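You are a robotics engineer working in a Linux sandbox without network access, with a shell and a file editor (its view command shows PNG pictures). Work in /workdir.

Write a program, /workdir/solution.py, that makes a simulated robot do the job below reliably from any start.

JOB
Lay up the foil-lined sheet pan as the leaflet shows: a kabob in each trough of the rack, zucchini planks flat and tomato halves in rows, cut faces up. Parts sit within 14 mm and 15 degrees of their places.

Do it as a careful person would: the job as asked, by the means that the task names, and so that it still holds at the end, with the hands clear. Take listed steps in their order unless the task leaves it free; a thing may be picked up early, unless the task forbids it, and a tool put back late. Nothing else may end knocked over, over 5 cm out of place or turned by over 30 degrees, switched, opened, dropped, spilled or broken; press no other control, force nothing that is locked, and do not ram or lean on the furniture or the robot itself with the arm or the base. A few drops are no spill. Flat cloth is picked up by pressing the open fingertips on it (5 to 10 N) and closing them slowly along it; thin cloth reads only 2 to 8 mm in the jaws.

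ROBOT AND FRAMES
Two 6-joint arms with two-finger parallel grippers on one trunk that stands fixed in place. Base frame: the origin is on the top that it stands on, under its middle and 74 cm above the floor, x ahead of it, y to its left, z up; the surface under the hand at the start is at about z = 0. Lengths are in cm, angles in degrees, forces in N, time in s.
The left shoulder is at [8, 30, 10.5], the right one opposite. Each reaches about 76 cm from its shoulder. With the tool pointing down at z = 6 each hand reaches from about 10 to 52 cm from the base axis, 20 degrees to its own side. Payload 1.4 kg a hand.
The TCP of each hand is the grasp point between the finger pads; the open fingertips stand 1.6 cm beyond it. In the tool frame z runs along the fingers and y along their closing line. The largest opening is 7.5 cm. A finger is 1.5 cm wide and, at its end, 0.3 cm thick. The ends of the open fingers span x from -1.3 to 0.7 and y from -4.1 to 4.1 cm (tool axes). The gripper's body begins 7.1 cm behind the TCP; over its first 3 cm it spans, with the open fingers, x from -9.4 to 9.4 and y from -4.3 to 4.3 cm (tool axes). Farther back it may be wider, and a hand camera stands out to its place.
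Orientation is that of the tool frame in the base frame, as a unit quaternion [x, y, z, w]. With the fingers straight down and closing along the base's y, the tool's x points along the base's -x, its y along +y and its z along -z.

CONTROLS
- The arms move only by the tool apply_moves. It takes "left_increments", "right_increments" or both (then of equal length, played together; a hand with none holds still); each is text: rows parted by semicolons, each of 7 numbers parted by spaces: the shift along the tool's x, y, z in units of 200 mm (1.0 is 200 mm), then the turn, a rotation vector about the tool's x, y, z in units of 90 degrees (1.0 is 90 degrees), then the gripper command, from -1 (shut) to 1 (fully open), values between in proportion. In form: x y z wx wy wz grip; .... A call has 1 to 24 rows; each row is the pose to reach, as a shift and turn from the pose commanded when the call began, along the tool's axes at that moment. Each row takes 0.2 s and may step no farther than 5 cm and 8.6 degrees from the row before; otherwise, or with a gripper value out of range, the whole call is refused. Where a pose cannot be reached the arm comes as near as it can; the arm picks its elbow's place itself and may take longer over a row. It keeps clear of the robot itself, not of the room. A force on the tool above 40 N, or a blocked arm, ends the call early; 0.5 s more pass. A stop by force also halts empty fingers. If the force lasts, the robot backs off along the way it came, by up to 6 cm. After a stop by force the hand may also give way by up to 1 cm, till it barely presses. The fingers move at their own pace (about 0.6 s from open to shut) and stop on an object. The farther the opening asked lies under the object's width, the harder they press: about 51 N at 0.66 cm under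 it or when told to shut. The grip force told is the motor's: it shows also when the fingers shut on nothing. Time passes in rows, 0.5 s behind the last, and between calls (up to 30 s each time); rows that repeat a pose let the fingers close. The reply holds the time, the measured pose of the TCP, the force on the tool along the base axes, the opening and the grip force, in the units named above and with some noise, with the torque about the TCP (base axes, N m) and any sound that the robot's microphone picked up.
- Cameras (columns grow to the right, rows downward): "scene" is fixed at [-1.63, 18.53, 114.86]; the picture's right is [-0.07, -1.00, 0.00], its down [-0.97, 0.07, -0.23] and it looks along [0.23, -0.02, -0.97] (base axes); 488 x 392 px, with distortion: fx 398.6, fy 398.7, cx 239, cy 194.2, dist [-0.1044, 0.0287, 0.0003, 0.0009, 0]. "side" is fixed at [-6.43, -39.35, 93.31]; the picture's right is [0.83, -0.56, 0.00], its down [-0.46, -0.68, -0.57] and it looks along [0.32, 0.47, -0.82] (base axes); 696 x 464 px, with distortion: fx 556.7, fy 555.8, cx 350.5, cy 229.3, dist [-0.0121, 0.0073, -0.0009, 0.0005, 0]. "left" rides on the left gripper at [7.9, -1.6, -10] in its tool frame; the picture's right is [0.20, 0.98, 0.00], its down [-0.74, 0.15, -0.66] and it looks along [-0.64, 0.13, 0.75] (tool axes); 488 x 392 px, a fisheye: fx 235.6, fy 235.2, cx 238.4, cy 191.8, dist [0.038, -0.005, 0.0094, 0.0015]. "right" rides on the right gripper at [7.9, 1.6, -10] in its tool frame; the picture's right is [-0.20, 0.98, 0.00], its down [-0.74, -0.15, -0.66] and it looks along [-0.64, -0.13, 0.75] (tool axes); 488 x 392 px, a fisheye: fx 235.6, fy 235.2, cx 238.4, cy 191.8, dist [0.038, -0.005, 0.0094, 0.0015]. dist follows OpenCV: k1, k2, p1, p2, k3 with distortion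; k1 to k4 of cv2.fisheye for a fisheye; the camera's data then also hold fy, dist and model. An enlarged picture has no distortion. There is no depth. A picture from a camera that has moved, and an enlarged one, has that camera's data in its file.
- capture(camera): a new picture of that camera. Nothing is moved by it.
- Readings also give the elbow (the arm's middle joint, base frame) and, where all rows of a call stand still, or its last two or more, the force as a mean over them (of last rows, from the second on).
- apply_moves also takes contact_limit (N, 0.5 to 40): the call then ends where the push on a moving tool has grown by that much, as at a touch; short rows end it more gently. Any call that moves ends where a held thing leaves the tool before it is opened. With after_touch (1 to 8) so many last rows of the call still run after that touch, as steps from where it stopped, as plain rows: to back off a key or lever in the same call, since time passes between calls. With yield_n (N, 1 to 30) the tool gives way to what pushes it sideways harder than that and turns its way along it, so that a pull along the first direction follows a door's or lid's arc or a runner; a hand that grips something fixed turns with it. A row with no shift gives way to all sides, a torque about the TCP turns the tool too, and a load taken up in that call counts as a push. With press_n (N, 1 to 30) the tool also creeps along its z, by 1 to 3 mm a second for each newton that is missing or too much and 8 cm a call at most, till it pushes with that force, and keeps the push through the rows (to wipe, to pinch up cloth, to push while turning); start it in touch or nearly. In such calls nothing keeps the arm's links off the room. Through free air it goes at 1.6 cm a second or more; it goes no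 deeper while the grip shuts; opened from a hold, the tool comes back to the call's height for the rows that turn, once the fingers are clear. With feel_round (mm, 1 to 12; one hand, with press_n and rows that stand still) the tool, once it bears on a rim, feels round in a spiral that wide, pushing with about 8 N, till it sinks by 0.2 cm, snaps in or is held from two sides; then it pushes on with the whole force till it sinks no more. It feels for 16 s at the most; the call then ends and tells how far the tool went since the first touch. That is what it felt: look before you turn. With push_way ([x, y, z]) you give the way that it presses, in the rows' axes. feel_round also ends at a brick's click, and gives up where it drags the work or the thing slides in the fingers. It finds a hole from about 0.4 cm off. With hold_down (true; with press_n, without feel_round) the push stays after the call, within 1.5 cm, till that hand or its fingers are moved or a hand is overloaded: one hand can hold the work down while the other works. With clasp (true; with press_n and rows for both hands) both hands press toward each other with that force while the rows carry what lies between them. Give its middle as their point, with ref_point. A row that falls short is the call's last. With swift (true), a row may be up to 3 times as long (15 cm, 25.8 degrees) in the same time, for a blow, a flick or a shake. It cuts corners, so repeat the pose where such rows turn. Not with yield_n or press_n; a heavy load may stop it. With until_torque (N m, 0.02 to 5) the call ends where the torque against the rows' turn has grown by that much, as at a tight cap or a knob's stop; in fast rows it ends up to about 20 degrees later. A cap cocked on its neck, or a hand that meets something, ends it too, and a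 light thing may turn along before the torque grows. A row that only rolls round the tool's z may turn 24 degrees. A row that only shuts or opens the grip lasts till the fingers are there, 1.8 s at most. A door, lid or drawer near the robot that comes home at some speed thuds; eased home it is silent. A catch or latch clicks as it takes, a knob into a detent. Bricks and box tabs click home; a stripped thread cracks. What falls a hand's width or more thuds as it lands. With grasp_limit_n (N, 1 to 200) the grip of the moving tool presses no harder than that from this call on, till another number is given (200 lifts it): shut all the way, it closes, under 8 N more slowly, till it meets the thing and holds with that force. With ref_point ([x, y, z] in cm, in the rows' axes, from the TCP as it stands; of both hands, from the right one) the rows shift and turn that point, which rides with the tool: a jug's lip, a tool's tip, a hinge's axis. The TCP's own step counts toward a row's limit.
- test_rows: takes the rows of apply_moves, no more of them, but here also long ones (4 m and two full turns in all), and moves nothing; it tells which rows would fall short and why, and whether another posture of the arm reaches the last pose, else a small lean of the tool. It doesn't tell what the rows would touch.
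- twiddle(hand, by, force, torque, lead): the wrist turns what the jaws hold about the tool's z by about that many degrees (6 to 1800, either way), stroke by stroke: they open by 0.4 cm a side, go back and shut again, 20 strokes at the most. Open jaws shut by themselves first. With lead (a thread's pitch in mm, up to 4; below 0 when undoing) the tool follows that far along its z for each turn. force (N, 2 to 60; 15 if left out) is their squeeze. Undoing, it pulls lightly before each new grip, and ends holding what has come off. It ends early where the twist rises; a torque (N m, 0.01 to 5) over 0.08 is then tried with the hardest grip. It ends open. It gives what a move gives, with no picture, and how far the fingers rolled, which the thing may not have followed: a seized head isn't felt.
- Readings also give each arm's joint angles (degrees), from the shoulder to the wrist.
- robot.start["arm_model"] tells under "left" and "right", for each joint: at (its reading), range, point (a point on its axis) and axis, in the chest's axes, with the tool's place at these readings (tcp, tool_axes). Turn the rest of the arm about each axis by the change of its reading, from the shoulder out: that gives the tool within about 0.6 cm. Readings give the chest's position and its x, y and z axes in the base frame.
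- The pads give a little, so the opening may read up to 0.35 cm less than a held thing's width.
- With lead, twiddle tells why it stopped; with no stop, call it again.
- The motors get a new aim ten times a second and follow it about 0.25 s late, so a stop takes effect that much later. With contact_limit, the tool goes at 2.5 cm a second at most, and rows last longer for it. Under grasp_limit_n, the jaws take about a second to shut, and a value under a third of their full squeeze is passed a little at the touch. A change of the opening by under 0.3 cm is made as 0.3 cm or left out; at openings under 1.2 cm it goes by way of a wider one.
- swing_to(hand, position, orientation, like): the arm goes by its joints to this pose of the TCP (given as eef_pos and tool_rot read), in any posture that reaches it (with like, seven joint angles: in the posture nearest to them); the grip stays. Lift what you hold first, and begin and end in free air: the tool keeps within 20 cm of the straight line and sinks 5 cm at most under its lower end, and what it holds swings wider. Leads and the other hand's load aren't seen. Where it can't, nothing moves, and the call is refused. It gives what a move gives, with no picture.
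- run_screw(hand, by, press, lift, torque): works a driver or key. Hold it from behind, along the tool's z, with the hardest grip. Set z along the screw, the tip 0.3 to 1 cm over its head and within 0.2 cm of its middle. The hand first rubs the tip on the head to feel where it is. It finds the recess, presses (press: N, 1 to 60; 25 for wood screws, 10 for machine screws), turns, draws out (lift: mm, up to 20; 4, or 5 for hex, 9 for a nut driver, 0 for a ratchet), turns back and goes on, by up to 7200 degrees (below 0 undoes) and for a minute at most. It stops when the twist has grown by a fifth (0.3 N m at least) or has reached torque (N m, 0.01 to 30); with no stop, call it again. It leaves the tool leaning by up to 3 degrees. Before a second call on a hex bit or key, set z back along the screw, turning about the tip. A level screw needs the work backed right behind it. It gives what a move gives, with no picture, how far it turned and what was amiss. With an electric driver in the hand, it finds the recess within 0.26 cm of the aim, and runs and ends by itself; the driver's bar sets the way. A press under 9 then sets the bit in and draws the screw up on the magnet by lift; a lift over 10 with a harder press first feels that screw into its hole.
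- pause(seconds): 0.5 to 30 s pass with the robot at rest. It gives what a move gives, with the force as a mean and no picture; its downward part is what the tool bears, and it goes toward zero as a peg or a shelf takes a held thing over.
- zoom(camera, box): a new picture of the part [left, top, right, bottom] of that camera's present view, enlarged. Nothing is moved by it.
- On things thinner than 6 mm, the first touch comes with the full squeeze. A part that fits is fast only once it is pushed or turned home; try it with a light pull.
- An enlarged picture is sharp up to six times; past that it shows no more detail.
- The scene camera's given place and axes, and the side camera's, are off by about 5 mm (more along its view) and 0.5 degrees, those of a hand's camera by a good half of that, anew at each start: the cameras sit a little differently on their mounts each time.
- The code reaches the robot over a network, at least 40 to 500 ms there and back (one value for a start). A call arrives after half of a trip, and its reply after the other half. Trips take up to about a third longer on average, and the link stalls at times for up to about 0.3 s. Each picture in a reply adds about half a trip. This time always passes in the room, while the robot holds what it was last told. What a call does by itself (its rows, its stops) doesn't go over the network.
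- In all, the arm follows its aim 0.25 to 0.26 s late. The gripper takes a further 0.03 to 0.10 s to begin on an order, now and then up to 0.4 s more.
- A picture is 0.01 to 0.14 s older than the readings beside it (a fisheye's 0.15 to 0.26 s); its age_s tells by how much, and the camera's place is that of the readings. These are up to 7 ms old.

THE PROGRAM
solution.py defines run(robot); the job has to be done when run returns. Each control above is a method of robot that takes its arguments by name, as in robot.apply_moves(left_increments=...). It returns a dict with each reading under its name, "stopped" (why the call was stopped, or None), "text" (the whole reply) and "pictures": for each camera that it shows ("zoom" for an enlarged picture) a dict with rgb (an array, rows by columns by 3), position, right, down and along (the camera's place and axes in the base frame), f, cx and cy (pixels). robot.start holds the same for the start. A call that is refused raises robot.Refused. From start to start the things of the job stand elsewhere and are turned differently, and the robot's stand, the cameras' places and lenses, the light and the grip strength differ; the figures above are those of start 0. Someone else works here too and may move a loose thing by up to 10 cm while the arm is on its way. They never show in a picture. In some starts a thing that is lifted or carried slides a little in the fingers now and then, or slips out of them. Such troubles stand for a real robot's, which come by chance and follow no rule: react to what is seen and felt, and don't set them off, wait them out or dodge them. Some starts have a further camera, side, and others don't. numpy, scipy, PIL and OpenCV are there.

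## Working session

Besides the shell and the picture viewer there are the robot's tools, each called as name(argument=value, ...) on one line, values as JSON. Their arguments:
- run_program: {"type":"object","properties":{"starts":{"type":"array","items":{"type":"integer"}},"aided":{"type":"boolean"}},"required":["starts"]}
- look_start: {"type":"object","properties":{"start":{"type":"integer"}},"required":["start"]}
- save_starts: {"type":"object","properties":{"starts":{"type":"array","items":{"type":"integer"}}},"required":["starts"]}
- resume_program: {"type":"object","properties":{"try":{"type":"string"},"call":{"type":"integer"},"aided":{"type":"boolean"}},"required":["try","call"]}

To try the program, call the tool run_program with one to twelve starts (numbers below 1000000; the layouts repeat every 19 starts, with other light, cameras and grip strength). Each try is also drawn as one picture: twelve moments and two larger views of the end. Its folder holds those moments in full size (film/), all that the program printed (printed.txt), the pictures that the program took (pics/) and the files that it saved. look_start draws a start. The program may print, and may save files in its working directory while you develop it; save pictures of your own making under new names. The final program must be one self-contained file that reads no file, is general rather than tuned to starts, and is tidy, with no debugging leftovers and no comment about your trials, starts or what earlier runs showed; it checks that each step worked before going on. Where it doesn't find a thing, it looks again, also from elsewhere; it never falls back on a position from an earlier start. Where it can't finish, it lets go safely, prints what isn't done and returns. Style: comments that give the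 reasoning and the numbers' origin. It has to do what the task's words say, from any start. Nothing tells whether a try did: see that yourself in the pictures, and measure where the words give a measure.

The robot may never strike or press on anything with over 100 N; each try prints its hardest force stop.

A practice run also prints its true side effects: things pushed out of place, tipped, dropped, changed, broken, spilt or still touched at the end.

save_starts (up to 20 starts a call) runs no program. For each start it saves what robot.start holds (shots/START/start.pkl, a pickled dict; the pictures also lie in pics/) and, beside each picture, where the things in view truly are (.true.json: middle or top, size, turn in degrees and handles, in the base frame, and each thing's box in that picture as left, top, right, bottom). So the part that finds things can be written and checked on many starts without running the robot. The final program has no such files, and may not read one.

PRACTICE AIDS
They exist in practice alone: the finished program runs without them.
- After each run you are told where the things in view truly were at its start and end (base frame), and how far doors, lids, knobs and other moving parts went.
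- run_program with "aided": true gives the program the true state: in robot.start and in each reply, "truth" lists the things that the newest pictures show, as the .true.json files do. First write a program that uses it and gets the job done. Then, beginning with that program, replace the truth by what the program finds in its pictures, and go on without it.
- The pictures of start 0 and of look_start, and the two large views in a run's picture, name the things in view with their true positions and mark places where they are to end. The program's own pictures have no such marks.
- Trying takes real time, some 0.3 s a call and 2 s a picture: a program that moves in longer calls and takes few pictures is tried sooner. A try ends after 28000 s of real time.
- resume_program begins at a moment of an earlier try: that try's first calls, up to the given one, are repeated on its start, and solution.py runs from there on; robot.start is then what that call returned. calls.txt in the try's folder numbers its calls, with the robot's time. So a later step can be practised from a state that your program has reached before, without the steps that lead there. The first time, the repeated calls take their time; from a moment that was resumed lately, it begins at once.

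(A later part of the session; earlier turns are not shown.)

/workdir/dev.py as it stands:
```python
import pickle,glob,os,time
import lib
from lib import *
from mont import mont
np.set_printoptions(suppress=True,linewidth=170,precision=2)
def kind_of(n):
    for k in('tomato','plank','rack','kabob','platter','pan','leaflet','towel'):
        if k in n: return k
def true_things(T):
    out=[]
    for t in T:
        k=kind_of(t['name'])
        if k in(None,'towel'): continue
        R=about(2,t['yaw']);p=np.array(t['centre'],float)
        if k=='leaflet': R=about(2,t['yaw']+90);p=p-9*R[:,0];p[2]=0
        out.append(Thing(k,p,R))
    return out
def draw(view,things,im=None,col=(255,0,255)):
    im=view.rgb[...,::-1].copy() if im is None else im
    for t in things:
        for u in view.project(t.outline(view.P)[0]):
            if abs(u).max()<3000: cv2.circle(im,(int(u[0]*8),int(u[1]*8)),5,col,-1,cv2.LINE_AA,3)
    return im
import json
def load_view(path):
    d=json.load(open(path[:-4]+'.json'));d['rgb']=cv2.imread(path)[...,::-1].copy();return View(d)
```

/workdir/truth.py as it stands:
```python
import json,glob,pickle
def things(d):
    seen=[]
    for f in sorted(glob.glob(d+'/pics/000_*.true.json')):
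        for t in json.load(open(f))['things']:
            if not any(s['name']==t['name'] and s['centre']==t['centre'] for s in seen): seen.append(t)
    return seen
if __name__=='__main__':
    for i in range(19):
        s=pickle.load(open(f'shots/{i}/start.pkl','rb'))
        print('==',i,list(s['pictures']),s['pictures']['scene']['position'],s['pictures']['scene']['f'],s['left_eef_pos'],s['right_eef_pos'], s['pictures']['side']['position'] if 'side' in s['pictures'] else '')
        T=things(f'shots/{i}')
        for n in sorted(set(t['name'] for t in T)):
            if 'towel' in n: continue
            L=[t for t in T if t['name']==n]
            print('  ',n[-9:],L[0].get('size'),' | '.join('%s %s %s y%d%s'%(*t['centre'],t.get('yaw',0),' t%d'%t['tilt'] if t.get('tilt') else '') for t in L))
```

```bash
cd /workdir; cat src/p6*.py
```

```text
# ---------------------------------------------------------------- the job

# Places in the pan's frame (x away from the robot, y to the left), measured off the leaflet's
# drawing "from above". The kabobs' places are the rack's troughs.
PLACES = {'rack': [(0, 8.5)],
          'plank': [(x, -3.65) for x in (7.4, 2.47, -2.47, -7.4)],
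          'tomato': [(x, -11.8) for x in (6.5, 0, -6.5)]}
COUNT = {'rack': 1, 'kabob': 4, 'plank': 4, 'tomato': 3}
# The grip's least opening and its force (N). Food dents from 7 N, and the jaws pass a low limit
# at the touch; an opening 0.6 cm under the width bounds that, and still lets a loss be felt.
SQUEEZE = {'rack': (2.6, 30), 'kabob': (2.5, 5), 'plank': (3.1, 5)}
TOUCH = 8           # N; well above what the joints' friction shows in a slow move
# Where the arms wait (see Hand.station). Stretched backwards, the right one as far as the wall lets
# it, they hide next to nothing even from a scene camera that stands far to one side.
WAITING = {'left': (138, 48, 13, 33), 'right': (140, 35, 13, 25)}
OTHER_PARKS = ((20, 36, 13, 12), (65, 18, 13, 4))       # for looking again: ahead, and spread to the sides
ROUNDS = 60         # twelve moves do the job; the rest is for relays and mishaps


class Job:
    def __init__(self, robot):
        self.robot = robot
        self.hands = [Hand(robot, side) for side in ('left', 'right')]
        self.scene = View(robot.start['pictures']['scene'])
        self.things, self.towel = [], np.zeros((0, 3))
        self.expected = []                              # the things as they were before this survey
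        self.moves = collections.Counter()              # made so far for each step
        self.failed = []                                # where the things lay whose moves went wrong
        self.refuted = np.zeros((0, 3))                 # where a close look did not find the thing
        self.close_view = None                          # that look, if it ended the last move
        self.hindered = None                            # the thing for which the last move made room

    def all(self, kind):
        return [thing for thing in self.things if thing.kind == kind]

    def others(self, thing):
        return [other for other in self.things if other is not thing]

    def relief(self, without=None):
        return Relief(self.others(without), self.towel)

    def failed_before(self, thing):
        return any(norm(spot - thing.p) < 2 for spot in self.failed)

    # ---- looking

    def zoom(self, centre, half):
        """An enlarged scene picture of the counter round the centre."""
        uv = self.scene.project(np.c_[grid((-1, 1), (-1, 1)) * half + centre, np.full(4, 2.)])
        frame = np.array(self.scene.free.shape[::-1])
        size = frame * min((np.ptp(uv, axis=0) / frame).max(), 1)
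        corner = np.clip((uv.min(0) + uv.max(0) - size) / 2, 0, frame - size)
        box = [int(value) for value in (*corner, *(corner + size))]
        return View(self.robot.zoom(camera='scene', box=box)['pictures']['zoom'])

    def overview(self, park=None):
        self.park_both(park)
        return [self.zoom((x, y), (24, 28)) for x in (14, 52) for y in (-36, 6, 48)]

    def survey(self):
        """Finds everything afresh."""
        views = self.overview()
        self.expected, self.things = self.things, []
        self.towel = self.note(views)
        if self.close_view is not None:
            self.note([self.close_view])
            self.close_view = None

    def credible(self, thing):
        """Food rates 0.6 to 0.9, less if it is partly hidden or glares. The towel's red checks rate
        up to 0.3 from afar and 0.5 from near by."""
        if (norm(np.vstack([self.towel, self.refuted])[:, :2] - thing.p[:2]) < 2).any():
            return thing.quality > .6
        expected = any(other.kind == thing.kind and norm(other.p - thing.p) < 1.2 for other in self.expected)
        return thing.quality > (.25 if expected else .4)

    def note(self, views):
        """Adds what the views show and is not known yet. Returns the points that the towel covers."""
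        if not self.all('pan'):
            self.things = find_fixtures(views)
            for old, new in itertools.product([thing for thing in self.expected if thing.kind == 'pan'], self.all('pan')):
                motion = np.r_[new.p - old.p, turn_vector(new.R @ old.R.T)]        # a moved pan takes its load along
                self.expected = [thing.moved(motion, old.p) if old.covers(thing.p) else thing for thing in self.expected]
        for expected in [] if self.all('rack') else [thing for thing in self.expected if thing.kind == 'rack'] + [None]:
            # A close picture of where the rack should be, or else of wherever it seems to be.
            rough = expected or find_rack(views, self.things, Chart(.2, (0, -24), (64, 76)), range(0, 180, 3))[0]
            close = self.zoom(rough.p[:2], (15, 15))
            rack, match = find_rack([close], self.things, Chart(.08, rough.p[:2] - 16, rough.p[:2] + 16),
                                    rough.yaw + np.arange(-4, 4.1, .8), expected)
            dbg_rack(self, close, rack, match, self.things)                                    #D
            if match > (1.4 if expected else 1.1):
                self.things.append(rack)
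                break
        known = [thing for thing in self.things if thing.kind in FOOD]
        food, towel = find_food(views, self.things, self.credible)
        for thing in food:
            # Off the pan, a thing may have been half hidden and misjudged; a much better sighting wins.
            rivals = [other for other in known if other.covers(thing.p) or thing.covers(other.p)]
            if all(thing.quality > other.quality + .2 and not any(pan.covers(other.p) for pan in self.all('pan'))
                   for other in rivals):
                self.things = [other for other in self.things if other not in rivals] + [thing]
        dbg_survey(self, views)                                                                #D
        return towel

    def pan_moved(self):
        """Whether the scene camera shows the pan elsewhere now. An arm may hide a good part of it."""
        pan = self.all('pan')[0]
        found = find_fixtures([self.zoom(pan.p[:2], (24, 28))])
        log('  pan check', [np.round(thing.p - pan.p, 1) for thing in found if thing.kind == 'pan'])  #D
        return any(thing.kind == 'pan' and norm(thing.p - pan.p) > .8 for thing in found)

    def other_views(self):
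        """Views from elsewhere: with the arms parked differently, then from each hand all round it."""
        for park in OTHER_PARKS:
            yield self.overview(park)
        for hand, other in (self.hands, self.hands[::-1]):
            self.park(other)
            for azimuth, (radius, yaw) in itertools.product((-70, -25, 20, 65), ((20, -80), (30, 0))):
                if self.look_from(hand, *hand.station(azimuth, radius, 18, 20, yaw)):
                    view = hand.picture()
                    hand.locate(view, self.things)
                    yield [hand.in_room(view)]

    def search(self, kind):
        """Yields at once, and then, with the arms parked, whenever looking on brings up more of the kind."""
        yield
        log('SEARCH', kind)                                                                    #D
        for views in self.other_views():
            before = set(self.all(kind))
            self.note(views)
            if set(self.all(kind)) - before:
                self.park_both()
                yield
        self.park_both()

    # ---- moving

    def travel(self, hand, p, R, relief, load=None):
        """Through the air to the pose; with a load it goes slowly."""
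        poses = route(hand, hand.pose(), (p, R), relief, hand.width, load)
        if poses is None:
            raise Stopped('there is no clear way')
        hand.follow(poses[1:-1:2] + poses[-1:] if load is None else poses, 3.8 if load is None else 2.2)

    def look_from(self, hand, p, R):
        """Takes the empty hand there, if it can."""
        relief = self.relief()
        if relief.body_room(hand.side, p, R).min() < 1:
            return False
        try:
            self.travel(hand, p, R, relief)
        except Stopped:
            return False
        return True

    def park(self, hand, park=None):
        """Takes the hand out of the scene camera's way. If that fails, it only hides a little more."""
        station = hand.station(*(park or WAITING[hand.side]))
        with contextlib.suppress(Stopped):
            if norm(hand.pose()[0] - station[0]) > 3 and not self.look_from(hand, *station):
                p, R = hand.pose()                      # from a tight spot, the way out is backwards
                hand.follow([(p + back(R, 4), R)], 1.)
                self.travel(hand, *station, self.relief())
            if hand.grip < 1:
                hand.jaws(OPEN)                         # after a grip, the jaws are exact again only from here

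    def park_both(self, park=None):
        for hand in self.hands:
            self.park(hand, park)

    def calibrate(self, hand):
        """Looks at the platter and the pan from a few sides, to learn the arm's errors."""
        foot = FOOT_AXIS[hand.side]
        platter = min(self.all('platter') or self.all('pan'), key=lambda thing: norm(thing.p - foot))
        between = (platter.p + self.all('pan')[0].p) / 2
        for centre, yaw, tilt in ((platter.p, 0, 0), (platter.p, 70, 10), (between, 0, 20), (between, -70, 0)):
            away = (centre - foot)[:2]
            p = np.r_[foot[:2] + away * np.clip(norm(away), 24, 38) / norm(away), 10]
            if self.look_from(hand, p, tool_axes(heading(away) + yaw, tilt)):
                hand.locate(hand.picture(), self.things)
        self.park(hand)

    def approach(self, thing, grasp):
        """Brings the hand to 0.7 cm short of the grasp. Returns the thing and the grasp's pose as
        the hand's camera has corrected them."""
        hand, kind = grasp.hand, thing.kind
        hand.jaws(grasp.opening)
        self.travel(hand, grasp.p + back(grasp.R, HOVER), grasp.R, self.relief())
        view = hand.picture()
        hand.locate(view, self.things)
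        view = hand.in_room(view)
        slack = spread([.2, .2, .1], [1, 1, 1.5]) if kind == 'rack' else spread([.5, .5, .15], [1.5, 1.5, 5])
        if thing.R[2, 2] < .9999:                       # on an edge, its height and tilt are only guessed
            slack = slack + spread([0, 0, .25], [3, 3, 0])
        motion = best_fit(view, [thing], thing.p, slack, 4)[0]
        seen = thing.moved(motion, thing.p)
        support = view.support(seen)[0]
        dbg_seen(hand, view, seen, motion, support)                                            #D
        # A long thing keeps half of its outline when it is shifted lengthwise. What was surveyed
        # here twice is just hard to see.
        if support < (.32 if self.failed_before(thing) else .5):
            self.close_view = view
            if support < .2:
                self.refuted = np.vstack([self.refuted, thing.p])
            raise Stopped('it is not where it was seen')
        swing = about(2, 0 if kind == 'tomato' else np.degrees(motion[5]))
        p, R = seen.p + swing @ (grasp.p - thing.p), swing @ grasp.R
        hand.arrive(p + back(R, HOVER - 1), R, .2, 1.5)
        hand.arrive(p + back(R, .7), R, .2, 1., contact_limit=TOUCH)
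        dbg_force(hand, p + back(R, .7))                                                       #D
        return seen, p, R

    def drag(self, plan):
        """Slides the thing along under the fingertips. Less than 3 N is lost in the joints' friction."""
        hand = plan.take.hand
        self.approach(plan.thing, plan.take)
        hand.send([(hand.p, hand.R)] * 18, press_n=3)
        dbg_force(hand, plan.take.p)                                                           #D
        p, R = hand.pose()
        hand.follow([(p + 1.25 * (plan.put.p - plan.take.p), R)], .2, press_n=3)      # the soft arm trails
        dbg_force(hand, plan.put.p)                                                            #D
        self.things = self.others(plan.thing) + [plan.place]
        self.let_go(hand)

    def take(self, thing, grasp):
        """Picks the thing up. Returns its pose in the tool's frame."""
        hand, kind = grasp.hand, thing.kind
        seen, p, R = self.approach(thing, grasp)
        hand.arrive(p, R, .12, .5, contact_limit=TOUCH)
        dbg_force(hand, p)                                                                     #D
        if kind == 'tomato':
            hand.creep(GRIPS[kind][0])
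        else:
            hand.jaws(*SQUEEZE[kind])
        log('shut', hand.width, hand.force)                                                    #D
        if not hand.holds():
            raise Stopped('the jaws closed on nothing')
        p, R = hand.pose()
        held = seen.moved(np.r_[np.zeros(5), np.radians(grasp.skew)], p + R[:, 2]).seen_from(p, R)
        held.p[1] = -grasp.style.across                 # the jaws centre it
        hand.follow([(p + LIFT * UP, R), (p + LIFT * UP + back(R, HOVER - LIFT), R)], 1.)
        return self.inspect(hand, held)[0]

    def inspect(self, hand, held):
        """How the thing lies in the fingers now, and the view with the thing masked out."""
        if not hand.holds():
            raise Stopped('it slipped out of the fingers')
        view = hand.picture()
        guess, pads = Thing(held.kind, held.p + hand.finger_shift(), held.R), hand.finger_shift() + [0, 0, .7]
        slack = spread([.3, .15, .2], [3, 3, 1]) if held.kind == 'rack' else spread([.5, .12, .3], [5, 8, 3])
        motion = best_fit(view, [guess], pads, slack, 6)[0]
        seen = guess.moved(motion, pads)
        support = view.support(seen)[0]
        dbg_seen(hand, view, seen, motion, support)                                            #D
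        if support > .4:
            held = Thing(held.kind, seen.p - hand.finger_shift(), seen.R)
        return held, view.masked(seen.hull())

    def put(self, thing, held, grasp, place):
        """Carries the held thing to the place and lets it go there."""
        hand, relief = grasp.hand, self.relief(thing)
        p, R = release_pose(held, grasp, place, relief)
        self.travel(hand, p + HOVER * UP, R, relief, held)
        if not self.failed_before(thing) and self.pan_moved():
            raise Stopped('the pan has been moved')
        held, view = self.inspect(hand, held)
        hand.locate(view, self.others(thing))
        p, R = release_pose(held, grasp, place, relief)
        hand.arrive(p + (HOVER - .5) * UP, R, .2, 1.5)
        hand.arrive(p + .7 * UP, R, .2, 1., contact_limit=TOUCH)
        dbg_force(hand, p + .7 * UP)                                                           #D
        with contextlib.suppress(Stopped):              # a touch this low is the seat itself
            hand.arrive(p, R, .12, .5, contact_limit=TOUCH)
        dbg_force(hand, p)                                                                     #D
        self.things = self.others(thing) + [place]
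        self.let_go(hand)

    def let_go(self, hand):
        """Opens just enough not to touch the neighbours, and draws back along the fingers."""
        hand.jaws(hand.width + .7)
        log('opened', hand.width)                                                              #D
        p, R = hand.pose()
        hand.follow([(p + back(R, max(7 - p[2], 1)), R)], 1.2)

    def carry_out(self, plan):
        """Makes the move. After a mishap the hand ends empty and clear, ready for a new survey."""
        hand, held = plan.take.hand, None
        try:
            if plan.take.style is None:
                return self.drag(plan)
            held = self.take(plan.thing, plan.take)
            self.put(plan.thing, held, plan.put, plan.place)
        except Stopped as reason:
            print(f'The {plan.thing.kind} needs another try: {reason}.')
            self.failed.append(plan.thing.p)
            hand.distrust(plan.take.p, plan.take.R)
            if held is not None and hand.holds():
                hand.distrust(plan.put.p, plan.put.R)
                with contextlib.suppress(Stopped):      # back where it came from
                    return self.put(plan.thing, held, plan.take, plan.thing)
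            with contextlib.suppress(Stopped):
                if hand.holds():                        # or at least down onto whatever is below
                    p, R = hand.pose()
                    hand.follow([(np.r_[p[:2], plan.take.p[2]], R)], .5, contact_limit=4)
            with contextlib.suppress(Stopped):
                self.let_go(hand)

    # ---- deciding

    def places(self, kind):
        pan = self.all('pan')[0]
        if kind == 'kabob':
            rack = self.all('rack')[0]
            spots = sorted((rack.p + y * rack.R[:, 1] for y in ROWS), key=lambda p: -p[0])
            return [rest([pan, rack], kind, p[:2], rack.yaw) for p in spots]
        return [rest([pan], kind, (pan.p + pan.R @ [x, y, 0])[:2], pan.yaw + 90) for x, y in PLACES[kind]]

    def state(self, kind):
        """The step's empty places, far ones first, and its things that are not in place.

        While a step is in hand, its things must lie well within the 1.4 cm and 15 degrees that
        are allowed. Later on, or after some tries, only what is near those limits is mended.
        """
        fussy = self.moves[kind] < COUNT[kind] + 5 and not any(self.moves[later] for later in STEPS[STEPS.index(kind) + 1:])
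        shift, degrees = ((.6, 3) if fussy else (1.1, 6)) if kind == 'rack' else ((.8, 9) if fussy else (1.15, 12))

        def fits(thing, place):
            return (norm((thing.p - place.p)[:2]) < shift
                    and (kind == 'tomato' or abs(wrap(thing.yaw - place.yaw, 180)) < degrees))

        places, things = self.places(kind), self.all(kind)
        return ([place for place in places if not any(fits(thing, place) for thing in things)],
                [thing for thing in things if not any(fits(thing, place) for place in places)])

    def way(self, plan):
        """A few poses of the move's way to the thing and of its way on. None if there is no clear one."""
        hand, take, put = plan.take.hand, plan.take, plan.put
        above = take.p + back(take.R, HOVER), take.R
        there = route(hand, hand.pose(), above, self.relief(), take.opening)
        onward = there and route(hand, above, (put.p + HOVER * UP, put.R), self.relief(plan.thing), take.opening,
                                 plan.thing.seen_from(take.p, take.R))
        # A little lower than planned, since the close look will still shift the grasp.
        return onward and ([*thinned(there, 10), (take.p - .3 * UP, take.R)], [above, *thinned(onward, 10), (put.p, put.R)])

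    def choose(self, make_plans, *arguments):
        """The best plan that has a clear way and that the robot would follow.

        A grasp that it would not is dearer from then on, so planning anew brings up other ones.
        """
        first = None
        for _ in range(25):
            options = sorted(make_plans(*arguments), key=lambda plan: plan.cost)[:40]
            for plan, way in zip(options, map(self.way, options)):
                if way:
                    break
            else:
                break
            hand, opening = plan.take.hand, plan.take.opening + .8
            if hand.would_reach(way[0] + way[1], opening):
                return plan
            refused = plan.put if hand.would_reach(way[0], opening) else plan.take
            log('  doubtful', plan.thing.p, np.array(plan.take.style), np.array(tool_angles(refused.R)), refused is plan.put, plan.cost)  #D
            hand.distrust(refused.p, refused.R)
            first = first or plan
        return first

    def deliveries(self, loose, empty):
        """Plans that bring a loose thing towards an empty place."""
        for thing in loose:
            things = self.others(thing)
            free = [place for place in empty if not crowding(things, place, .2)]
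            if free and not (thing.kind == 'rack' and crowding(things, thing, .1)):
                # Filling from the far side, the hand never has to pass over what it has laid.
                place = min(free, key=lambda place: norm(place.p - thing.p))
                place = place if norm(place.p - thing.p) < 4 else free[0]
                ground = self.hands, things, self.relief(thing), thing
                options = plans(*ground, place)[:12]
                stuck = all(plan.take.cost > 2 and self.failed_before(thing) for plan in options)
                if stuck and thing.kind in ('kabob', 'plank'):
                    options += drags(*ground)
                for plan in options:
                    yield plan._replace(cost=plan.cost + norm(thing.p - place.p) / 10)

    def removals(self, hindrances, spots, margin):
        """Plans that put one of the hindrances aside, clear of the spots."""
        for thing in hindrances:
            yield from plans(self.hands, self.others(thing), self.relief(thing), thing, None,
                             lambda aside: not crowding(spots, aside, margin + 1))[:4]

    def plan_step(self, empty, loose):
        """The next move of a step: a thing to an empty place, or else a hindrance out of its way."""
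        plan = self.choose(self.deliveries, loose, empty)
        for margin, thing in itertools.product((.2, 1.5, 4., 12.), loose):
            if plan is not None:
                break
            spots = [thing] + empty
            near = {other for spot in spots for other in crowding(self.others(thing), spot, margin) if other.kind in FOOD}
            cleared = copy.copy(self)
            cleared.things = [other for other in self.things if other not in near]
            if near and cleared.choose(cleared.deliveries, [thing], empty):
                self.hindered = thing
                plan = self.choose(self.removals, near, spots, margin)
        return plan

    def next_move(self):
        """The next move in the leaflet's order. None if all is done, or nothing more can be."""
        hindered, self.hindered = self.hindered, None
        if hindered is not None and self.all('rack'):   # it goes first, or its hindrance would come back
            empty, loose = self.state(hindered.kind)
            loose = [thing for thing in loose if norm(thing.p - hindered.p) < 3]
            if empty and loose:
                return self.plan_step(empty, loose)
        for kind in STEPS:
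            for _ in self.search(kind):
                empty, loose = self.state(kind)
                if not empty:
                    break
                plan = self.plan_step(empty, loose)
                if plan is not None:
                    self.moves[kind] += 1
                    return plan
            else:
                return None
        return None

    def work(self):
        for number in range(ROUNDS + 1):
            self.survey()
            if not any(self.all('pan') for _ in self.search('pan')):
                return print('The pan is not to be seen.')
            if number == 0:
                for hand in self.hands:
                    self.calibrate(hand)
                continue
            plan = self.next_move() if number < ROUNDS else None
            if plan is None:
                return
            log('MOVE', plan.thing.kind, plan.thing.p, plan.thing.yaw, '->', plan.place.p, plan.take.hand.side, np.array(plan.take.style), 'lean', tool_angles(plan.take.R)[2], 'skew', plan.take.skew, plan.take.opening, plan.take.cost, plan.put.cost)  #D
            self.carry_out(plan)

    def report(self):
        ready = self.all('pan') and self.all('rack')
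        lacking = {kind: len(self.state(kind)[0]) if ready else COUNT[kind] for kind in STEPS}
        if any(lacking.values()):
            print('Not in place: ' + ', '.join(f'{count} x {kind}' for kind, count in lacking.items() if count))
        else:
            print('The pan is laid up as the leaflet shows.')


def run(robot):
    job = Job(robot)
    job.work()
    job.report()
```

```bash
cd /workdir; cat src/p4*.py
```

```text
# ---------------------------------------------------------------- the arms

# Measures of an arm, from robot.start["arm_model"]: the foot's axis, the links from the shoulder
# out, the TCP's offset from the roll axis, and the elbow's reading when the arm is straight.
FOOT_AXIS = {'left': np.array([6., 30., 10.5]), 'right': np.array([6., -30., 10.5])}
SHOULDER, UPPER, FORE, WRIST, HAND, TCP_OFFSET, STRAIGHT = 2., 26.4, 25.22, 7.39, 16.65, 4.39, 13.77
DOWN = np.diag([-1., 1., -1.])
OPEN, TIP = 7.5, 1.6
MIDDLE = np.array([35., 10., 0.])       # of the work, roughly


def tool_axes(yaw, tilt=0, lean=0):
    """The tool pointing down, its camera behind it as seen along yaw. Tilt swings the fingers
    forward, lean swings them to the side."""
    return about(2, yaw) @ about(0, lean) @ about(1, -tilt) @ DOWN


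def tool_angles(R):
    yaw, lean, tilt = Rotation.from_matrix(R @ DOWN).as_euler('ZXY', degrees=True)
    return yaw, -tilt, lean


def posture(side, p, R):
    """For a tool pose: the six joint angles, and a point on each joint's axis with its direction.

    A pose that is too far away gives the straight arm.
    """
    wrist = p - HAND * R[:, 2] - TCP_OFFSET * R[:, 0]
    x, y, z = wrist - FOOT_AXIS[side]
    azimuth = heading((x, y))
    plane = about(2, azimuth)
    local = plane.T @ R
    pitch = np.arctan2(local[0, 2], local[2, 2]) % (2 * np.pi)
    r, h = np.hypot(x, y) - SHOULDER - WRIST * np.sin(pitch), z - WRIST * np.cos(pitch)
    bend = np.arccos(np.clip((r * r + h * h - UPPER ** 2 - FORE ** 2) / (2 * UPPER * FORE), -1, 1))
    lift = np.arctan2(r, h) - np.arctan2(FORE * np.sin(bend), UPPER + FORE * np.cos(bend))
    level = np.array([np.cos(pitch), 0, -np.sin(pitch)])
    roll = np.arctan2(level @ local[:, 1], level @ local[:, 0])
    angles = np.degrees([lift, bend, pitch - lift - bend, np.arcsin(np.clip(local[1, 2], -1, 1)), roll])
    a = np.array([np.pi / 2, lift, lift + bend, pitch - np.pi / 2])
    links = np.c_[np.sin(a), np.zeros(4), np.cos(a)] @ plane.T
    points = FOOT_AXIS[side] + np.cumsum(links[:3] * [[SHOULDER], [UPPER], [FORE]], 0)
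    return (np.r_[azimuth, angles + [0, STRAIGHT, -STRAIGHT, 0, 0]],
            np.vstack([FOOT_AXIS[side], points, wrist, wrist]),
            np.array([UP, plane[:, 1], plane[:, 1], plane[:, 1], links[3], R[:, 2]]))


# The joints' ranges less about 4 degrees; the elbow also keeps from straightening.
JOINT_LOW, JOINT_HIGH = np.array([-144, -80, 21, -85, -82, -114]), np.array([144, 112, 168, 85, 82, 114])


def error_basis(side, p, R):
    """How the tool's true pose departs from its reading, per unit of each likely cause.

    The causes: an offset at each joint, a sag at four of them in step with the hand's weight, a
    shift of the camera on its mount, and a shift and turn of the scene camera's frame.
    """
    _, points, axes = posture(side, p, R)
    joints = np.c_[np.cross(axes, p - points), axes]
    weight = (np.cross(p - 12 * R[:, 2] - 4 * R[:, 0] - points, -UP) * axes).sum(1) / 30
    frame = np.c_[np.cross(np.eye(3), p - MIDDLE), np.eye(3)]
    return np.vstack([joints, (joints * weight[:, None])[1:5], np.c_[R.T, np.zeros((3, 3))], np.eye(6)[:3], frame]).T


def cause_sizes(eye):
    """How large each cause is apt to be. The scene camera's aim is off by about 0.4 degrees each
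    way, which shifts the counter the more, the farther and flatter it is seen."""
    shift = np.radians(.4) * norm(eye - MIDDLE) ** 2 / eye[2]
    return np.r_[np.radians([1, 1, 1, 2, 2, 2, .7, .7, .7, .7]), .3, .3, .3, shift, shift, .3, np.radians([.3, .3, .5])]


UNEXPLAINED = spread(.17, .6)       # what those causes leave over from one posture to the next


def grip_for(opening):
    return float(np.clip(2 * opening / OPEN - 1, -1, 1))


def finger_points(opening):
    """Points on both fingers (tool axes). Each level: z, x from and to, thickness."""
    levels = ((1.6, -.2, .7, .33), (.8, -.9, .7, .46), (0, -1.6, .7, .6), (-1.1, -2.4, .7, .85),
              (-2.5, -3.1, .7, 1.4), (-3.9, -3.7, .8, 1.9), (-5.3, -4.8, .9, 2.5))
    return np.array([[x, s * (opening / 2 + y), z] for z, low, high, thick in levels
                     for x in np.linspace(low, high, 4) for y in (0, thick) for s in (1, -1)])


# The gripper's body, its camera and the wrist's motors (tool axes).
BODY = np.vstack([grid((-9.4, -7, -4.4, -2, .7), (-4.4, -2.2, 0, 2.2, 4.4), (-6.6, -10)),
                  grid((3.5, 6.5, 9.4), (-3.4, 0, 3.4), (-8.3, -12)),
                  grid((-8.4, -4.4, -.4), (-4, 0, 4), (-14, -18))])


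def pose_point(p, R):
    """A pose as a point in a space where 3 cm, or 20 degrees, make one unit."""
    return np.r_[p / 3, R.ravel() * 2]


class Stopped(Exception):
    """A move ended early: the hand met something, or lost what it held."""


class Hand:
    """One arm. Poses given to it and told by it are true ones, not readings."""

    def __init__(self, robot, side):
        self.robot, self.side = robot, side
        self.grip = 1.
        self.take(robot.start)
        sizes = cause_sizes(np.array(robot.start['pictures']['scene']['position']))
        self.information, self.evidence, self.causes = np.diag(sizes ** -2), np.zeros(len(sizes)), np.zeros(len(sizes))
        self.last_look = self.p, self.R, np.zeros(6)
        self.finger_shifts = []
        self.failures = np.zeros((0, 12))               # see pose_point

    def take(self, reply):
        self.p = np.array(reply[self.side + '_eef_pos'], float)
        self.R = Rotation.from_quat(reply[self.side + '_tool_rot']).as_matrix()
        self.width, self.force = reply[self.side + '_grip_width'], reply[self.side + '_gripper_force']
        self.reply = reply                                                                     #D

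    def error(self, p, R):
        """True pose less reading. Near the last look, what that look left unexplained counts too."""
        seen_p, seen_R, rest = self.last_look
        near = np.exp(-(norm(p - seen_p) / 15) ** 2 - ((R - seen_R) ** 2).sum() / .8)
        return error_basis(self.side, p, R) @ self.causes + near * rest

    def finger_shift(self):
        """Where the fingers are from where the camera's given mount would have them."""
        return np.median(self.finger_shifts, 0) if self.finger_shifts else np.zeros(3)

    def pose(self):
        error = self.error(self.p, self.R)
        R = turn(error[3:]) @ self.R
        return self.p + error[:3] + R @ self.finger_shift(), R

    def reading_for(self, p, R, rounds=2):
        p = p - R @ self.finger_shift()
        read_p, read_R = p, R
        for _ in range(rounds):
            error = self.error(read_p, read_R)
            read_p, read_R = p - error[:3], turn(-error[3:]) @ R
        return read_p, read_R

    def strain(self, p, R):
        """A cost for coming near the joints' limits; infinite if the pose is out of reach."""
        angles = posture(self.side, *self.reading_for(p, R, 1))[0]
        room = np.minimum(angles - JOINT_LOW, JOINT_HIGH - angles)
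        return np.inf if room.min() < 0 else (np.maximum(1 - room / [10, 10, 25, 6, 10, 10], 0) ** 2).sum()

    def distrust(self, p, R):
        self.failures = np.vstack([self.failures, pose_point(p, R)])

    def doubt(self, p, R):
        """A cost for being like the poses that failed, or that the robot would not go to."""
        return 1.5 * np.exp(-norm(self.failures - pose_point(p, R)) ** 2).sum()

    def station(self, azimuth, radius, z, tilt, yaw=0):
        """A pose by its place round the arm's foot; angles count outwards. The tool tilts away
        from the foot, since upright at such heights the wrist would be near its limit."""
        sign = 1 if self.side == 'left' else -1
        return (np.r_[FOOT_AXIS[self.side][:2] + radius * about(2, sign * azimuth)[:2, 0], z],
                about(2, sign * azimuth) @ about(1, -tilt) @ tool_axes(sign * yaw))

    def rows(self, readings, grip):
        rows, swing = [], np.zeros(3)
        for p, R in readings:
            short = turn_vector(self.R.T @ R)
            long = short * (1 - 2 * np.pi / (norm(short) + 1e-9))       # the same turn, the other way round
            swing = min(short, long, key=lambda way: norm(way - swing))
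            rows.append((*((p - self.p) @ self.R / 20), *(swing / (np.pi / 2)), grip))
        return {self.side + '_increments': '; '.join(' '.join(f'{value:.5f}' for value in row) for row in rows)}

    def would_reach(self, poses, opening):
        """Whether the robot, which keeps a margin from itself, would go through all the poses."""
        try:
            reply = self.robot.test_rows(**self.rows([self.reading_for(*pose) for pose in poses], grip_for(opening)))
        except self.robot.Refused:
            return False
        return not any('short' in key for key in reply)

    def send(self, readings, **options):
        try:
            reply = self.robot.apply_moves(**self.rows(readings, self.grip), **options)
        except self.robot.Refused as refusal:
            raise Stopped(f'a move was refused ({refusal})') from refusal
        self.take(reply)
        if reply['stopped']:
            raise Stopped(str(reply['stopped']).split('): ', 1)[-1].split(';')[0])

    def follow(self, poses, step=3.5, **options):
        """Moves through the poses, `step` cm or 1.8 times as many degrees a row.

        Rows count from the last command, which the soft arm misses by a little. Counting them
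        from the reading instead carries that miss over, so that it cancels.
        """
        goals = [self.reading_for(p, R) for p, R in poses]
        while goals:
            readings, (p, R) = [], (self.p, self.R)
            while goals and len(readings) < 23:
                shift, swing = goals[0][0] - p, turn_vector(R.T @ goals[0][1])
                count = np.ceil(max(norm(shift) / step, np.degrees(norm(swing)) / (1.8 * step), 1e-6))
                p, R = p + shift / count, R @ turn(swing / count)
                readings.append((p, R))
                if count == 1:
                    goals.pop(0)
            self.send(readings + readings[-1:], **options)

    def arrive(self, p, R, within, step=3.5, **options):
        """Moves straight to the pose, and again while the joints' friction leaves it short."""
        for _ in range(3):
            self.follow([(p, R)], step, **options)
            if norm(self.pose()[0] - p) < within:
                return
        if norm(self.pose()[0] - p) > .6:
            raise Stopped('the arm cannot get there')

    def jaws(self, opening, limit=200):
        """Sets the opening and the most force, and waits for the fingers, which at times start late."""
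        self.grip = grip_for(opening)
        with contextlib.suppress(Stopped):              # a soft thing that gives way may be told as lost
            self.send([(self.p, self.R)], grasp_limit_n=limit)
        if abs(self.width - opening) > .15:
            self.take(self.robot.pause(seconds=.6))

    def creep(self, width):
        """Closes on a soft thing of about that width, with 2 to 6 N.

        A force limit is passed too far at the touch for that, and jaws that stall above the asked
        opening press on hard. So they go by their least step: 0.21 cm is made as 0.3, which
        leaves them just under what is asked and adds about 4 N on a tomato.
        """
        self.jaws(width + .3)
        self.jaws(width - .02)
        for enough in (2.5, .9, .9, .9):
            if self.force < enough:
                self.jaws(self.width - .21)

    def holds(self):
        """Whether the jaws press on something; empty, they read under 0.6 N."""
        for _ in range(2):
            if self.force > .9:
                return True
            self.take(self.robot.pause(seconds=.5))
        return self.force > .9

    def picture(self):
        """The hand camera's view in the tool's own frame, with the gripper masked out."""
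        view = View(self.robot.capture(camera=self.side)['pictures'][self.side])
        view = view.placed((view.P - self.p) @ self.R, self.R.T @ view.R)
        if self.grip == 1 and len(self.finger_shifts) < 9:
            self.finger_shifts.append(best_fit(view, [Thing('fingers', np.zeros(3), np.eye(3))],
                                               np.zeros(3), spread(.3, .2), 4)[0][:3])
        fingers = finger_points(self.width) + self.finger_shift()
        rows, columns = np.indices(view.free.shape)
        hidden = (view.paint(fingers[::2]) | view.paint(fingers[1::2])
                  | view.paint(grid((.8, -5), np.linspace(-5, 5, 5), (-5.6, -13)))
                  | (np.hypot(rows - view.c[1], columns - view.c[0]) > 272))       # the lens's dark corners
        view.free = 1 - cv2.dilate(hidden, np.ones((3, 3), np.uint8)).astype(np.float32)
        return view

    def in_room(self, view):
        """A view from picture(), placed where the camera is believed to be."""
        p, R = self.pose()
        return view.placed(p + R @ (view.P - self.finger_shift()), R @ view.R)

    def locate(self, view, things):
        """Corrects the hand's pose by where it sees the things, and learns from the correction."""
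        basis = error_basis(self.side, self.p, self.R)
        cov = basis @ np.linalg.solve(self.information, basis.T) + UNEXPLAINED
        self.last_look = self.p, self.R, np.zeros(6)
        expected, p = basis @ self.causes, self.pose()[0]
        view = self.in_room(view)
        near = [thing for thing in things if norm(thing.p - view.P) < 48 and thing.kind != 'leaflet'
                and view.support(thing)[1] > .08]
        if not near:
            return False
        motion, seen, score = best_fit(view, near, p, cov, 12 if cov[:3, :3].trace() > .5 else 4)
        if score < 25:                                  # most looks score over 50; is the hand farther off?
            wide = best_fit(view, near, p, cov + spread(.6, 1.5), 12)
            log('  wide', wide[0] * [1, 1, 1, 57, 57, 57], wide[2], 'against', score)          #D
            if wide[2] > score + 10:
                (motion, seen, score), cov = wide, cov + spread(.6, 1.5)
        dbg_locate(self, view, near, motion, p, score, cov)                                    #D
        if score < 4:                                   # about a dozen outline points that agree
            return False
        # Things that seem moved one way mean a hand that is off the other way.
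        blur = np.linalg.inv(np.eye(6) + seen @ UNEXPLAINED)
        self.information += basis.T @ blur @ seen @ basis
        self.evidence += basis.T @ blur @ (seen @ expected - (seen + np.linalg.inv(cov)) @ motion)
        self.causes = np.linalg.solve(self.information, self.evidence)
        self.last_look = self.p, self.R, expected - motion - basis @ self.causes
        return True
```

```bash
cd /workdir; cat src/p0*.py src/p1*.py; cat c6.py; cat shim.py
```

```text
"""Lay up the sheet pan as its leaflet shows: rack, kabobs, zucchini planks, tomato halves.

The work goes in rounds. With both arms parked, the scene camera tells where everything lies; the
first part of the leaflet's order that is not yet in its place is then moved by one hand. A part
that was shifted by someone, slipped or landed badly is simply met again in the next round.

The arms' readings are off by millimetres and degrees, so each hand finds its true pose by fitting
the outlines of the surveyed things to its own picture, and learns its error as it goes.

Lengths are in cm. Angles are in degrees, except in rotation vectors (radians). All places are in
the base frame as the scene camera sees it.
"""
import collections
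import contextlib
import copy
import functools
import itertools

import cv2
import numpy as np
from scipy.spatial.transform import Rotation

# ---------------------------------------------------------------- geometry

UP = np.array([0., 0., 1.])


def turn(vector):
    return Rotation.from_rotvec(np.array(vector, float)).as_matrix()


def turn_vector(R):
    return Rotation.from_matrix(R).as_rotvec()


def about(axis, degrees):
    """Rotation about base axis 0, 1 or 2."""
    c, s = np.cos(np.radians(degrees)), np.sin(np.radians(degrees))
    i, j = (axis + 1) % 3, (axis + 2) % 3
    R = np.eye(3)
    R[i, i], R[i, j], R[j, i], R[j, j] = c, -s, s, c
    return R


def wrap(degrees, period=360):
    return (degrees + period / 2) % period - period / 2


def heading(vector):
    return np.degrees(np.arctan2(vector[1], vector[0]))


def norm(vectors):
    return np.linalg.norm(vectors, axis=-1)


def grid(*axes):
    return np.array(list(itertools.product(*axes)), float)


def ramp(value, low, high):
    return np.clip((value - low) / (high - low), 0, 1)


# ---------------------------------------------------------------- the things

def ring(radius, z):
    a = np.radians(np.arange(0, 360, 15))
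    return np.c_[radius * np.cos(a), radius * np.sin(a), np.full(len(a), z)]


def rounded(a, b, radius, z):
    return np.array([[sx * (a - radius + radius * np.cos(t)), sy * (b - radius + radius * np.sin(t)), z]
                     for sx in (1, -1) for sy in (1, -1) for t in np.radians([0, 30, 60, 90])])


# Convex hulls about each thing's middle, as measured in close pictures. x runs along a kabob or a
# plank, and across the short side of the pan and the platters.
HULL = {
    'tomato': np.vstack([ring(r, 1.15 - d) for d, r in ((0, 2.4), (.7, 2.35), (1.4, 2.), (2., 1.5), (2.3, 1.))]),
    'plank': np.array([[x + .12 * y * s * k, y * s * k, .9 - d] for s in (1, -1)
                       for d, k in ((0, 1), (.6, .97), (1.2, .83), (1.8, .55))
                       for x, y in ((-4.43, 1.75), (0, 1.83), (4.43, 1.75))]),
    'kabob': np.vstack([ring(r, s * x)[:, ::-1] for s in (1, -1)
                        for x, r in ((0, 1.55), (3, 1.5), (4.1, 1.25), (4.8, .8), (5.2, .15))]),
    'rack': grid((-6.2, 6.2), (-9.4, 9.4), (-1.3, 1.3)),
    'platter': np.vstack([rounded(11.5, 14.5, 1.8, .6), rounded(11.5, 14.5, 1.8, .4), rounded(10.7, 13.7, 1.5, -.6)]),
    'pan': np.vstack([rounded(12.3, 17.2, 1.8, 1.), rounded(10.5, 15.3, 1.5, -1.2)]),
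    # A folded card, about the middle of its front foot; x points to the wall behind it.
    'leaflet': np.array([[x, y, z] for x, z in ((0, 0), (15.3, 26.5), (19.3, 0)) for y in (-21, 21)]),
}
HULL['face'] = HULL['plank'][HULL['plank'][:, 2] > .8] * [1, .95, 1]       # a plank's cut face, within the peel
HALF_HEIGHT = {kind: -points[:, 2].min() for kind, points in HULL.items()}
COLOUR = {'tomato': 'red', 'kabob': 'red', 'plank': 'green', 'face': 'flesh',
          'rack': 'sharp', 'fingers': 'sharp', 'pan': 'foil', 'platter': 'pale', 'leaflet': 'pale'}
FOOD = ('kabob', 'plank', 'tomato')
STEPS = ('rack', *FOOD)         # in the leaflet's order

# The rack is four open half-pipes along its x between two end plates.
ROWS = np.array([7.08, 2.36, -2.36, -7.08])
RIM_HALF, RIM_Z, TROUGH_Z = 1.45, .25, -.35

# The points on which each thing may rest.
UNDERSIDE = {
    'tomato': HULL['tomato'][48:],
    'plank': np.vstack([grid(np.linspace(-4.3, 4.3, 21), (-y, y), [z]) for y, z in ((1, -.9), (1.5, -.3))]),
    'kabob': np.array([[x, 0, np.interp(abs(x), (2.5, 4.1, 4.8), (-1.55, -1.25, -.8))] for x in np.linspace(-4.8, 4.8, 25)]),
    'rack': np.vstack([grid((-6.1, 6.1), np.linspace(-9.4, 9.4, 41), [-1.3]), grid(np.linspace(-5.5, 5.5, 21), ROWS, [-.6])]),
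}
# Half sizes, heights of floor and rim, and from how far inside the edge to how far the wall slopes.
TRAYS = {'platter': (11.5, 14.5, .4, 1.2, (.7, 1.6)), 'pan': (12.3, 17.2, .4, 2.4, (1.2, 2.))}

# A finger's two edges as its hand's camera sees them, from the tip up, with the jaws wide open
# (tool axes; averaged over many pictures).
FINGER_EDGES = np.array([[[-.37, 3.75, 1.54], [-1.49, 3.75, .34], [-2.43, 3.75, -.96], [-3.15, 3.75, -2.36]],
                         [[.53, 4.11, 1.54], [.53, 4.31, .34], [.53, 4.56, -.96], [.53, 5.13, -2.36]]])

# Things that are found by straight edges: the ends of each edge, and the points to look at per edge.
LINES = {
    'rack': (np.array([[[-5.4, y + s * RIM_HALF, RIM_Z], [5.4, y + s * RIM_HALF, RIM_Z]] for y in ROWS for s in (1, -1)]
                      + [[[s * 6.05, -9.4, 1.3], [s * 6.05, 9.4, 1.3]] for s in (1, -1)]), 10),
    'fingers': (np.array([edge[i:i + 2] * [1, s, 1] for edge in FINGER_EDGES for i in range(3) for s in (1, -1)]), 4),
}


class Thing:
    def __init__(self, kind, p, R):
        self.kind, self.p, self.R = kind, np.array(p, float), R
        self.quality = 1.                               # how well a picture bore it out

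    @property
    def yaw(self):
        return heading(self.R[:, 0])

    def hull(self):
        return HULL[self.kind] @ self.R.T + self.p

    def local(self, points):
        return (points - self.p) @ self.R

    def seen_from(self, p, R):
        """The thing in the frame that has this pose."""
        return Thing(self.kind, (self.p - p) @ R, R.T @ self.R)

    def covers(self, point):
        """Whether the point lies within 1 cm of the thing's box, seen from above."""
        return (np.abs(self.local(point)) < HULL[self.kind].max(0) + 1)[:2].all()

    def moved(self, motion, pivot):
        """The thing after a shift (motion[:3]) and a turn (motion[3:]) about the pivot."""
        Q = turn(motion[3:])
        return Thing(self.kind, pivot + motion[:3] + Q @ (self.p - pivot), Q @ self.R)

    def outline(self, eye):
        """Points on the edges that show from the eye, and the edges' directions, anticlockwise."""
        if self.kind in LINES:
            ends, count = LINES[self.kind]
            a, b = np.split(ends @ self.R.T + self.p, 2, axis=1)
            points = a + (b - a) * (np.arange(count)[:, None] + .5) / count
            along = np.broadcast_to((b - a) / norm(b - a)[..., None], points.shape)
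            return points.reshape(-1, 3), along.reshape(-1, 3)
        corners = self.hull()
        if self.kind in (*FOOD, 'face'):
            view, step = (self.p - eye) / norm(self.p - eye), .5
        else:
            view, step = -UP, 1.2
        u = np.cross(view, [.31, .72, .62])             # any direction that is not a line of sight
        u /= norm(u)
        rays = corners - eye
        flat = np.c_[rays @ u, rays @ np.cross(u, view)] / np.maximum(rays @ view, .4)[:, None]
        loop = corners[cv2.convexHull(flat.astype(np.float32), returnPoints=False)[:, 0]]
        loop = np.vstack([loop, loop[:1]])
        s = np.r_[0, np.cumsum(norm(np.diff(loop, axis=0)))]
        t = np.arange(step / 2, s[-1], step)
        behind, points, ahead = (np.stack([np.interp((t + d) % s[-1], s, loop[:, i]) for i in range(3)], 1)
                                 for d in (-.15, 0, .15))
        along = (ahead - behind) / norm(ahead - behind)[:, None]
        if self.kind == 'leaflet':                      # higher up, the pale wall is behind it
            return points[points[:, 2] < 5], along[points[:, 2] < 5]
        return points, along

from dev import *
from truth import things
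import sys
class FR:
    def __init__(s,st): s.start=st
    def test_rows(s,**k): return {}
def layout(n):
    st=pickle.load(open(f'shots/{n}/start.pkl','rb'));J=Job(FR(st));J.search=lambda kind:[None];T=things(f'shots/{n}');J.things=true_things(T)
    pan=J.all('pan')[0]
    if not J.all('leaflet'): J.things+=[t for t in find_fixtures([J.scene]) if t.kind=='leaflet' and abs(t.p[0]-pan.p[0]-18)<4 and abs(t.p[1]-pan.p[1])<4] or [Thing('leaflet',[pan.p[0]+18,pan.p[1],0],np.eye(3))]
    J.things=[rest(J.things,t.kind,t.p[:2],t.yaw) if t.kind in STEPS else t for t in J.things]
    tw=[t for t in T if 'towel' in t['name']]
    if tw: J.towel=grid(np.arange(-9,9,.2),np.arange(-9,9,.2),[0])+tw[0]['centre']
    for t in J.things:
        if t.kind in FOOD: J.towel=J.towel[norm(J.towel[:,None,:2]-t.hull()[:,:2]).min(1)>2.5]
    for h in J.hands: h.p,h.R=h.station(*WAITING[h.side])
    return J
def dry(J,verbose=True):
    for k in range(24):
        t0=time.time();m=J.next_move()
        if m is None: break
        _,thing,take,put,place=m;h=take.hand
        J.things=J.others(thing)+[place]
        r=route(h,(put.p+back(put.R,max(7-put.p[2],1)),put.R),h.station(*WAITING[h.side]),J.relief(),5)
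        relay=not any(norm(place.p-q.p)<.1 for q in J.places(thing.kind))
        if verbose and (relay or take.cost+put.cost>2 or not r or time.time()-t0>8): print(thing.kind,thing.p[:2],'RELAY %s'%place.p[:2] if relay else '',h.side[0],np.array(take.style),np.array([tool_angles(take.R)[2],take.skew,take.opening,take.cost,put.cost]),'' if r else 'NOHOME',round(time.time()-t0,1))
    print(k,'moves',end=' ');J.report()
if __name__=='__main__':
  for n in map(int,sys.argv[1:]):
    J=layout(n);print('==',n);dry(J)
import pickle,time,traceback
np.set_printoptions(suppress=True,linewidth=170,precision=2)
LOG=open('log.txt','w');STATE={'n':0,'truth':None,'t':0};REC=[]
def log(*a):
    print('%4d %3d'%(STATE['t'],STATE['n']),*[round(float(x),2) if isinstance(x,(float,np.floating)) else x for x in a],file=LOG,flush=True)
def _draw(view,things,im=None,col=(255,0,255)):
    im=view.rgb[...,::-1].copy() if im is None else im
    for t in things:
        for u in view.project(t.outline(view.P)[0]):
            if abs(u).max()<3000: cv2.circle(im,(int(u[0]*8),int(u[1]*8)),5,col,-1,cv2.LINE_AA,3)
    return im
def dbg_locate(hand,view,near,motion,p,score,cov):
    log('  locate',hand.side,'m',motion*[1,1,1,57,57,57],'score',score,'sd',np.sqrt(cov[:3,:3].trace()/3))
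    cv2.imwrite('%03d_loc.jpg'%STATE['n'],_draw(view,[t.moved(motion,p) for t in near]))
def dbg_seen(hand,view,seen,motion,support):
    log('  seen',seen.kind,seen.p,'m',motion*[1,1,1,57,57,57],'support',support)
    cv2.imwrite('%03d_seen.jpg'%STATE['n'],_draw(view,[seen],col=(0,255,255)))
RACKS=[]
def dbg_rack(job,view,rack,match,fixtures):
    T=job.robot.truth.get(STATE['n'],[]);tr=[t for t in T if 'rack' in t['name']]
    log('rack',rack.p,rack.yaw,'match',match,'truth',[(t['centre'],t['yaw']) for t in tr])
    v=copy.copy(view);v.maps=None;v.free=None
    RACKS.append((v,T,[(t.kind,t.p,t.R) for t in fixtures],(rack.p,rack.R),match))
    pickle.dump([(r[0].__dict__,*r[1:]) for r in RACKS],open('racks.pkl','wb'))
def dbg_force(hand,p):
    log('  at',hand.pose()[0]-p,'F',hand.reply[hand.side+'_wrist_force'])
def dbg_survey(job,views):
    ch=Chart(.2)
    for v in views:
        for i,c in enumerate('bgr'): v.maps[c]=v.rgb[...,2-i].astype(np.float32)
    m=ch.mosaic(views,'bgr',2)[0];im=np.dstack([m[c] for c in 'bgr']).astype(np.uint8)
    im[tuple(ch.index(job.towel[::7]).T)]=(255,255,0)
    for t in job.things:
        P=t.outline(job.scene.P)[0];r=P-job.scene.P;P=job.scene.P+r*((2-job.scene.P[2])/r[:,2:])
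        im[tuple(ch.index(P).T)]=(255,0,255) if t.kind not in FOOD else (0,0,0) if t.kind=='plank' else (255,255,255)
    cv2.imwrite('%03d_survey.jpg'%STATE['n'],im[::-1,::-1])
    log('survey',' '.join('%s(%.1f %.1f %d%s)'%(t.kind[:3],*t.p[:2],t.yaw,' q%.2f'%t.quality if t.quality<.6 else '') for t in sorted(job.things,key=lambda t:t.kind)))
    REC.append((STATE['n'],[(t.kind,t.p,t.R) for t in job.things],job.towel[::3],[(h.causes,h.finger_shift()) for h in job.hands]))
    pickle.dump(REC,open('rec.pkl','wb'))
class _Robot:
    def __init__(s,r): s.r=r;s.start=r.start if 'scene' in r.start.get('pictures',{}) else {**r.start,**r.capture(camera='scene')};s.Refused=r.Refused;s.truth={}
    def __getattr__(s,name):
        f=getattr(s.r,name)
        def call(**k):
            STATE['n']+=1
            r=f(**k)
            STATE['t']=r.get('time_s',STATE['t'])
            if r.get('truth'): s.truth[STATE['n']]=r['truth']
            if r.get('stopped'): log('  STOPPED',r['stopped'],r['text'][-400:].replace('\n',' | '))
            for line in r.get('text','').split('\n'):
                if 'sound' in line or 'short' in line or 'leant' in line or 'touch' in line: log('  TEXT',line[:200])
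            return r
        return call
_run=run
def run(robot):
    r=_Robot(robot)
    try: _run(r)
    except Exception: log(traceback.format_exc());print(traceback.format_exc()[-600:])
    finally: pickle.dump(r.truth,open('truth.pkl','wb'))
```

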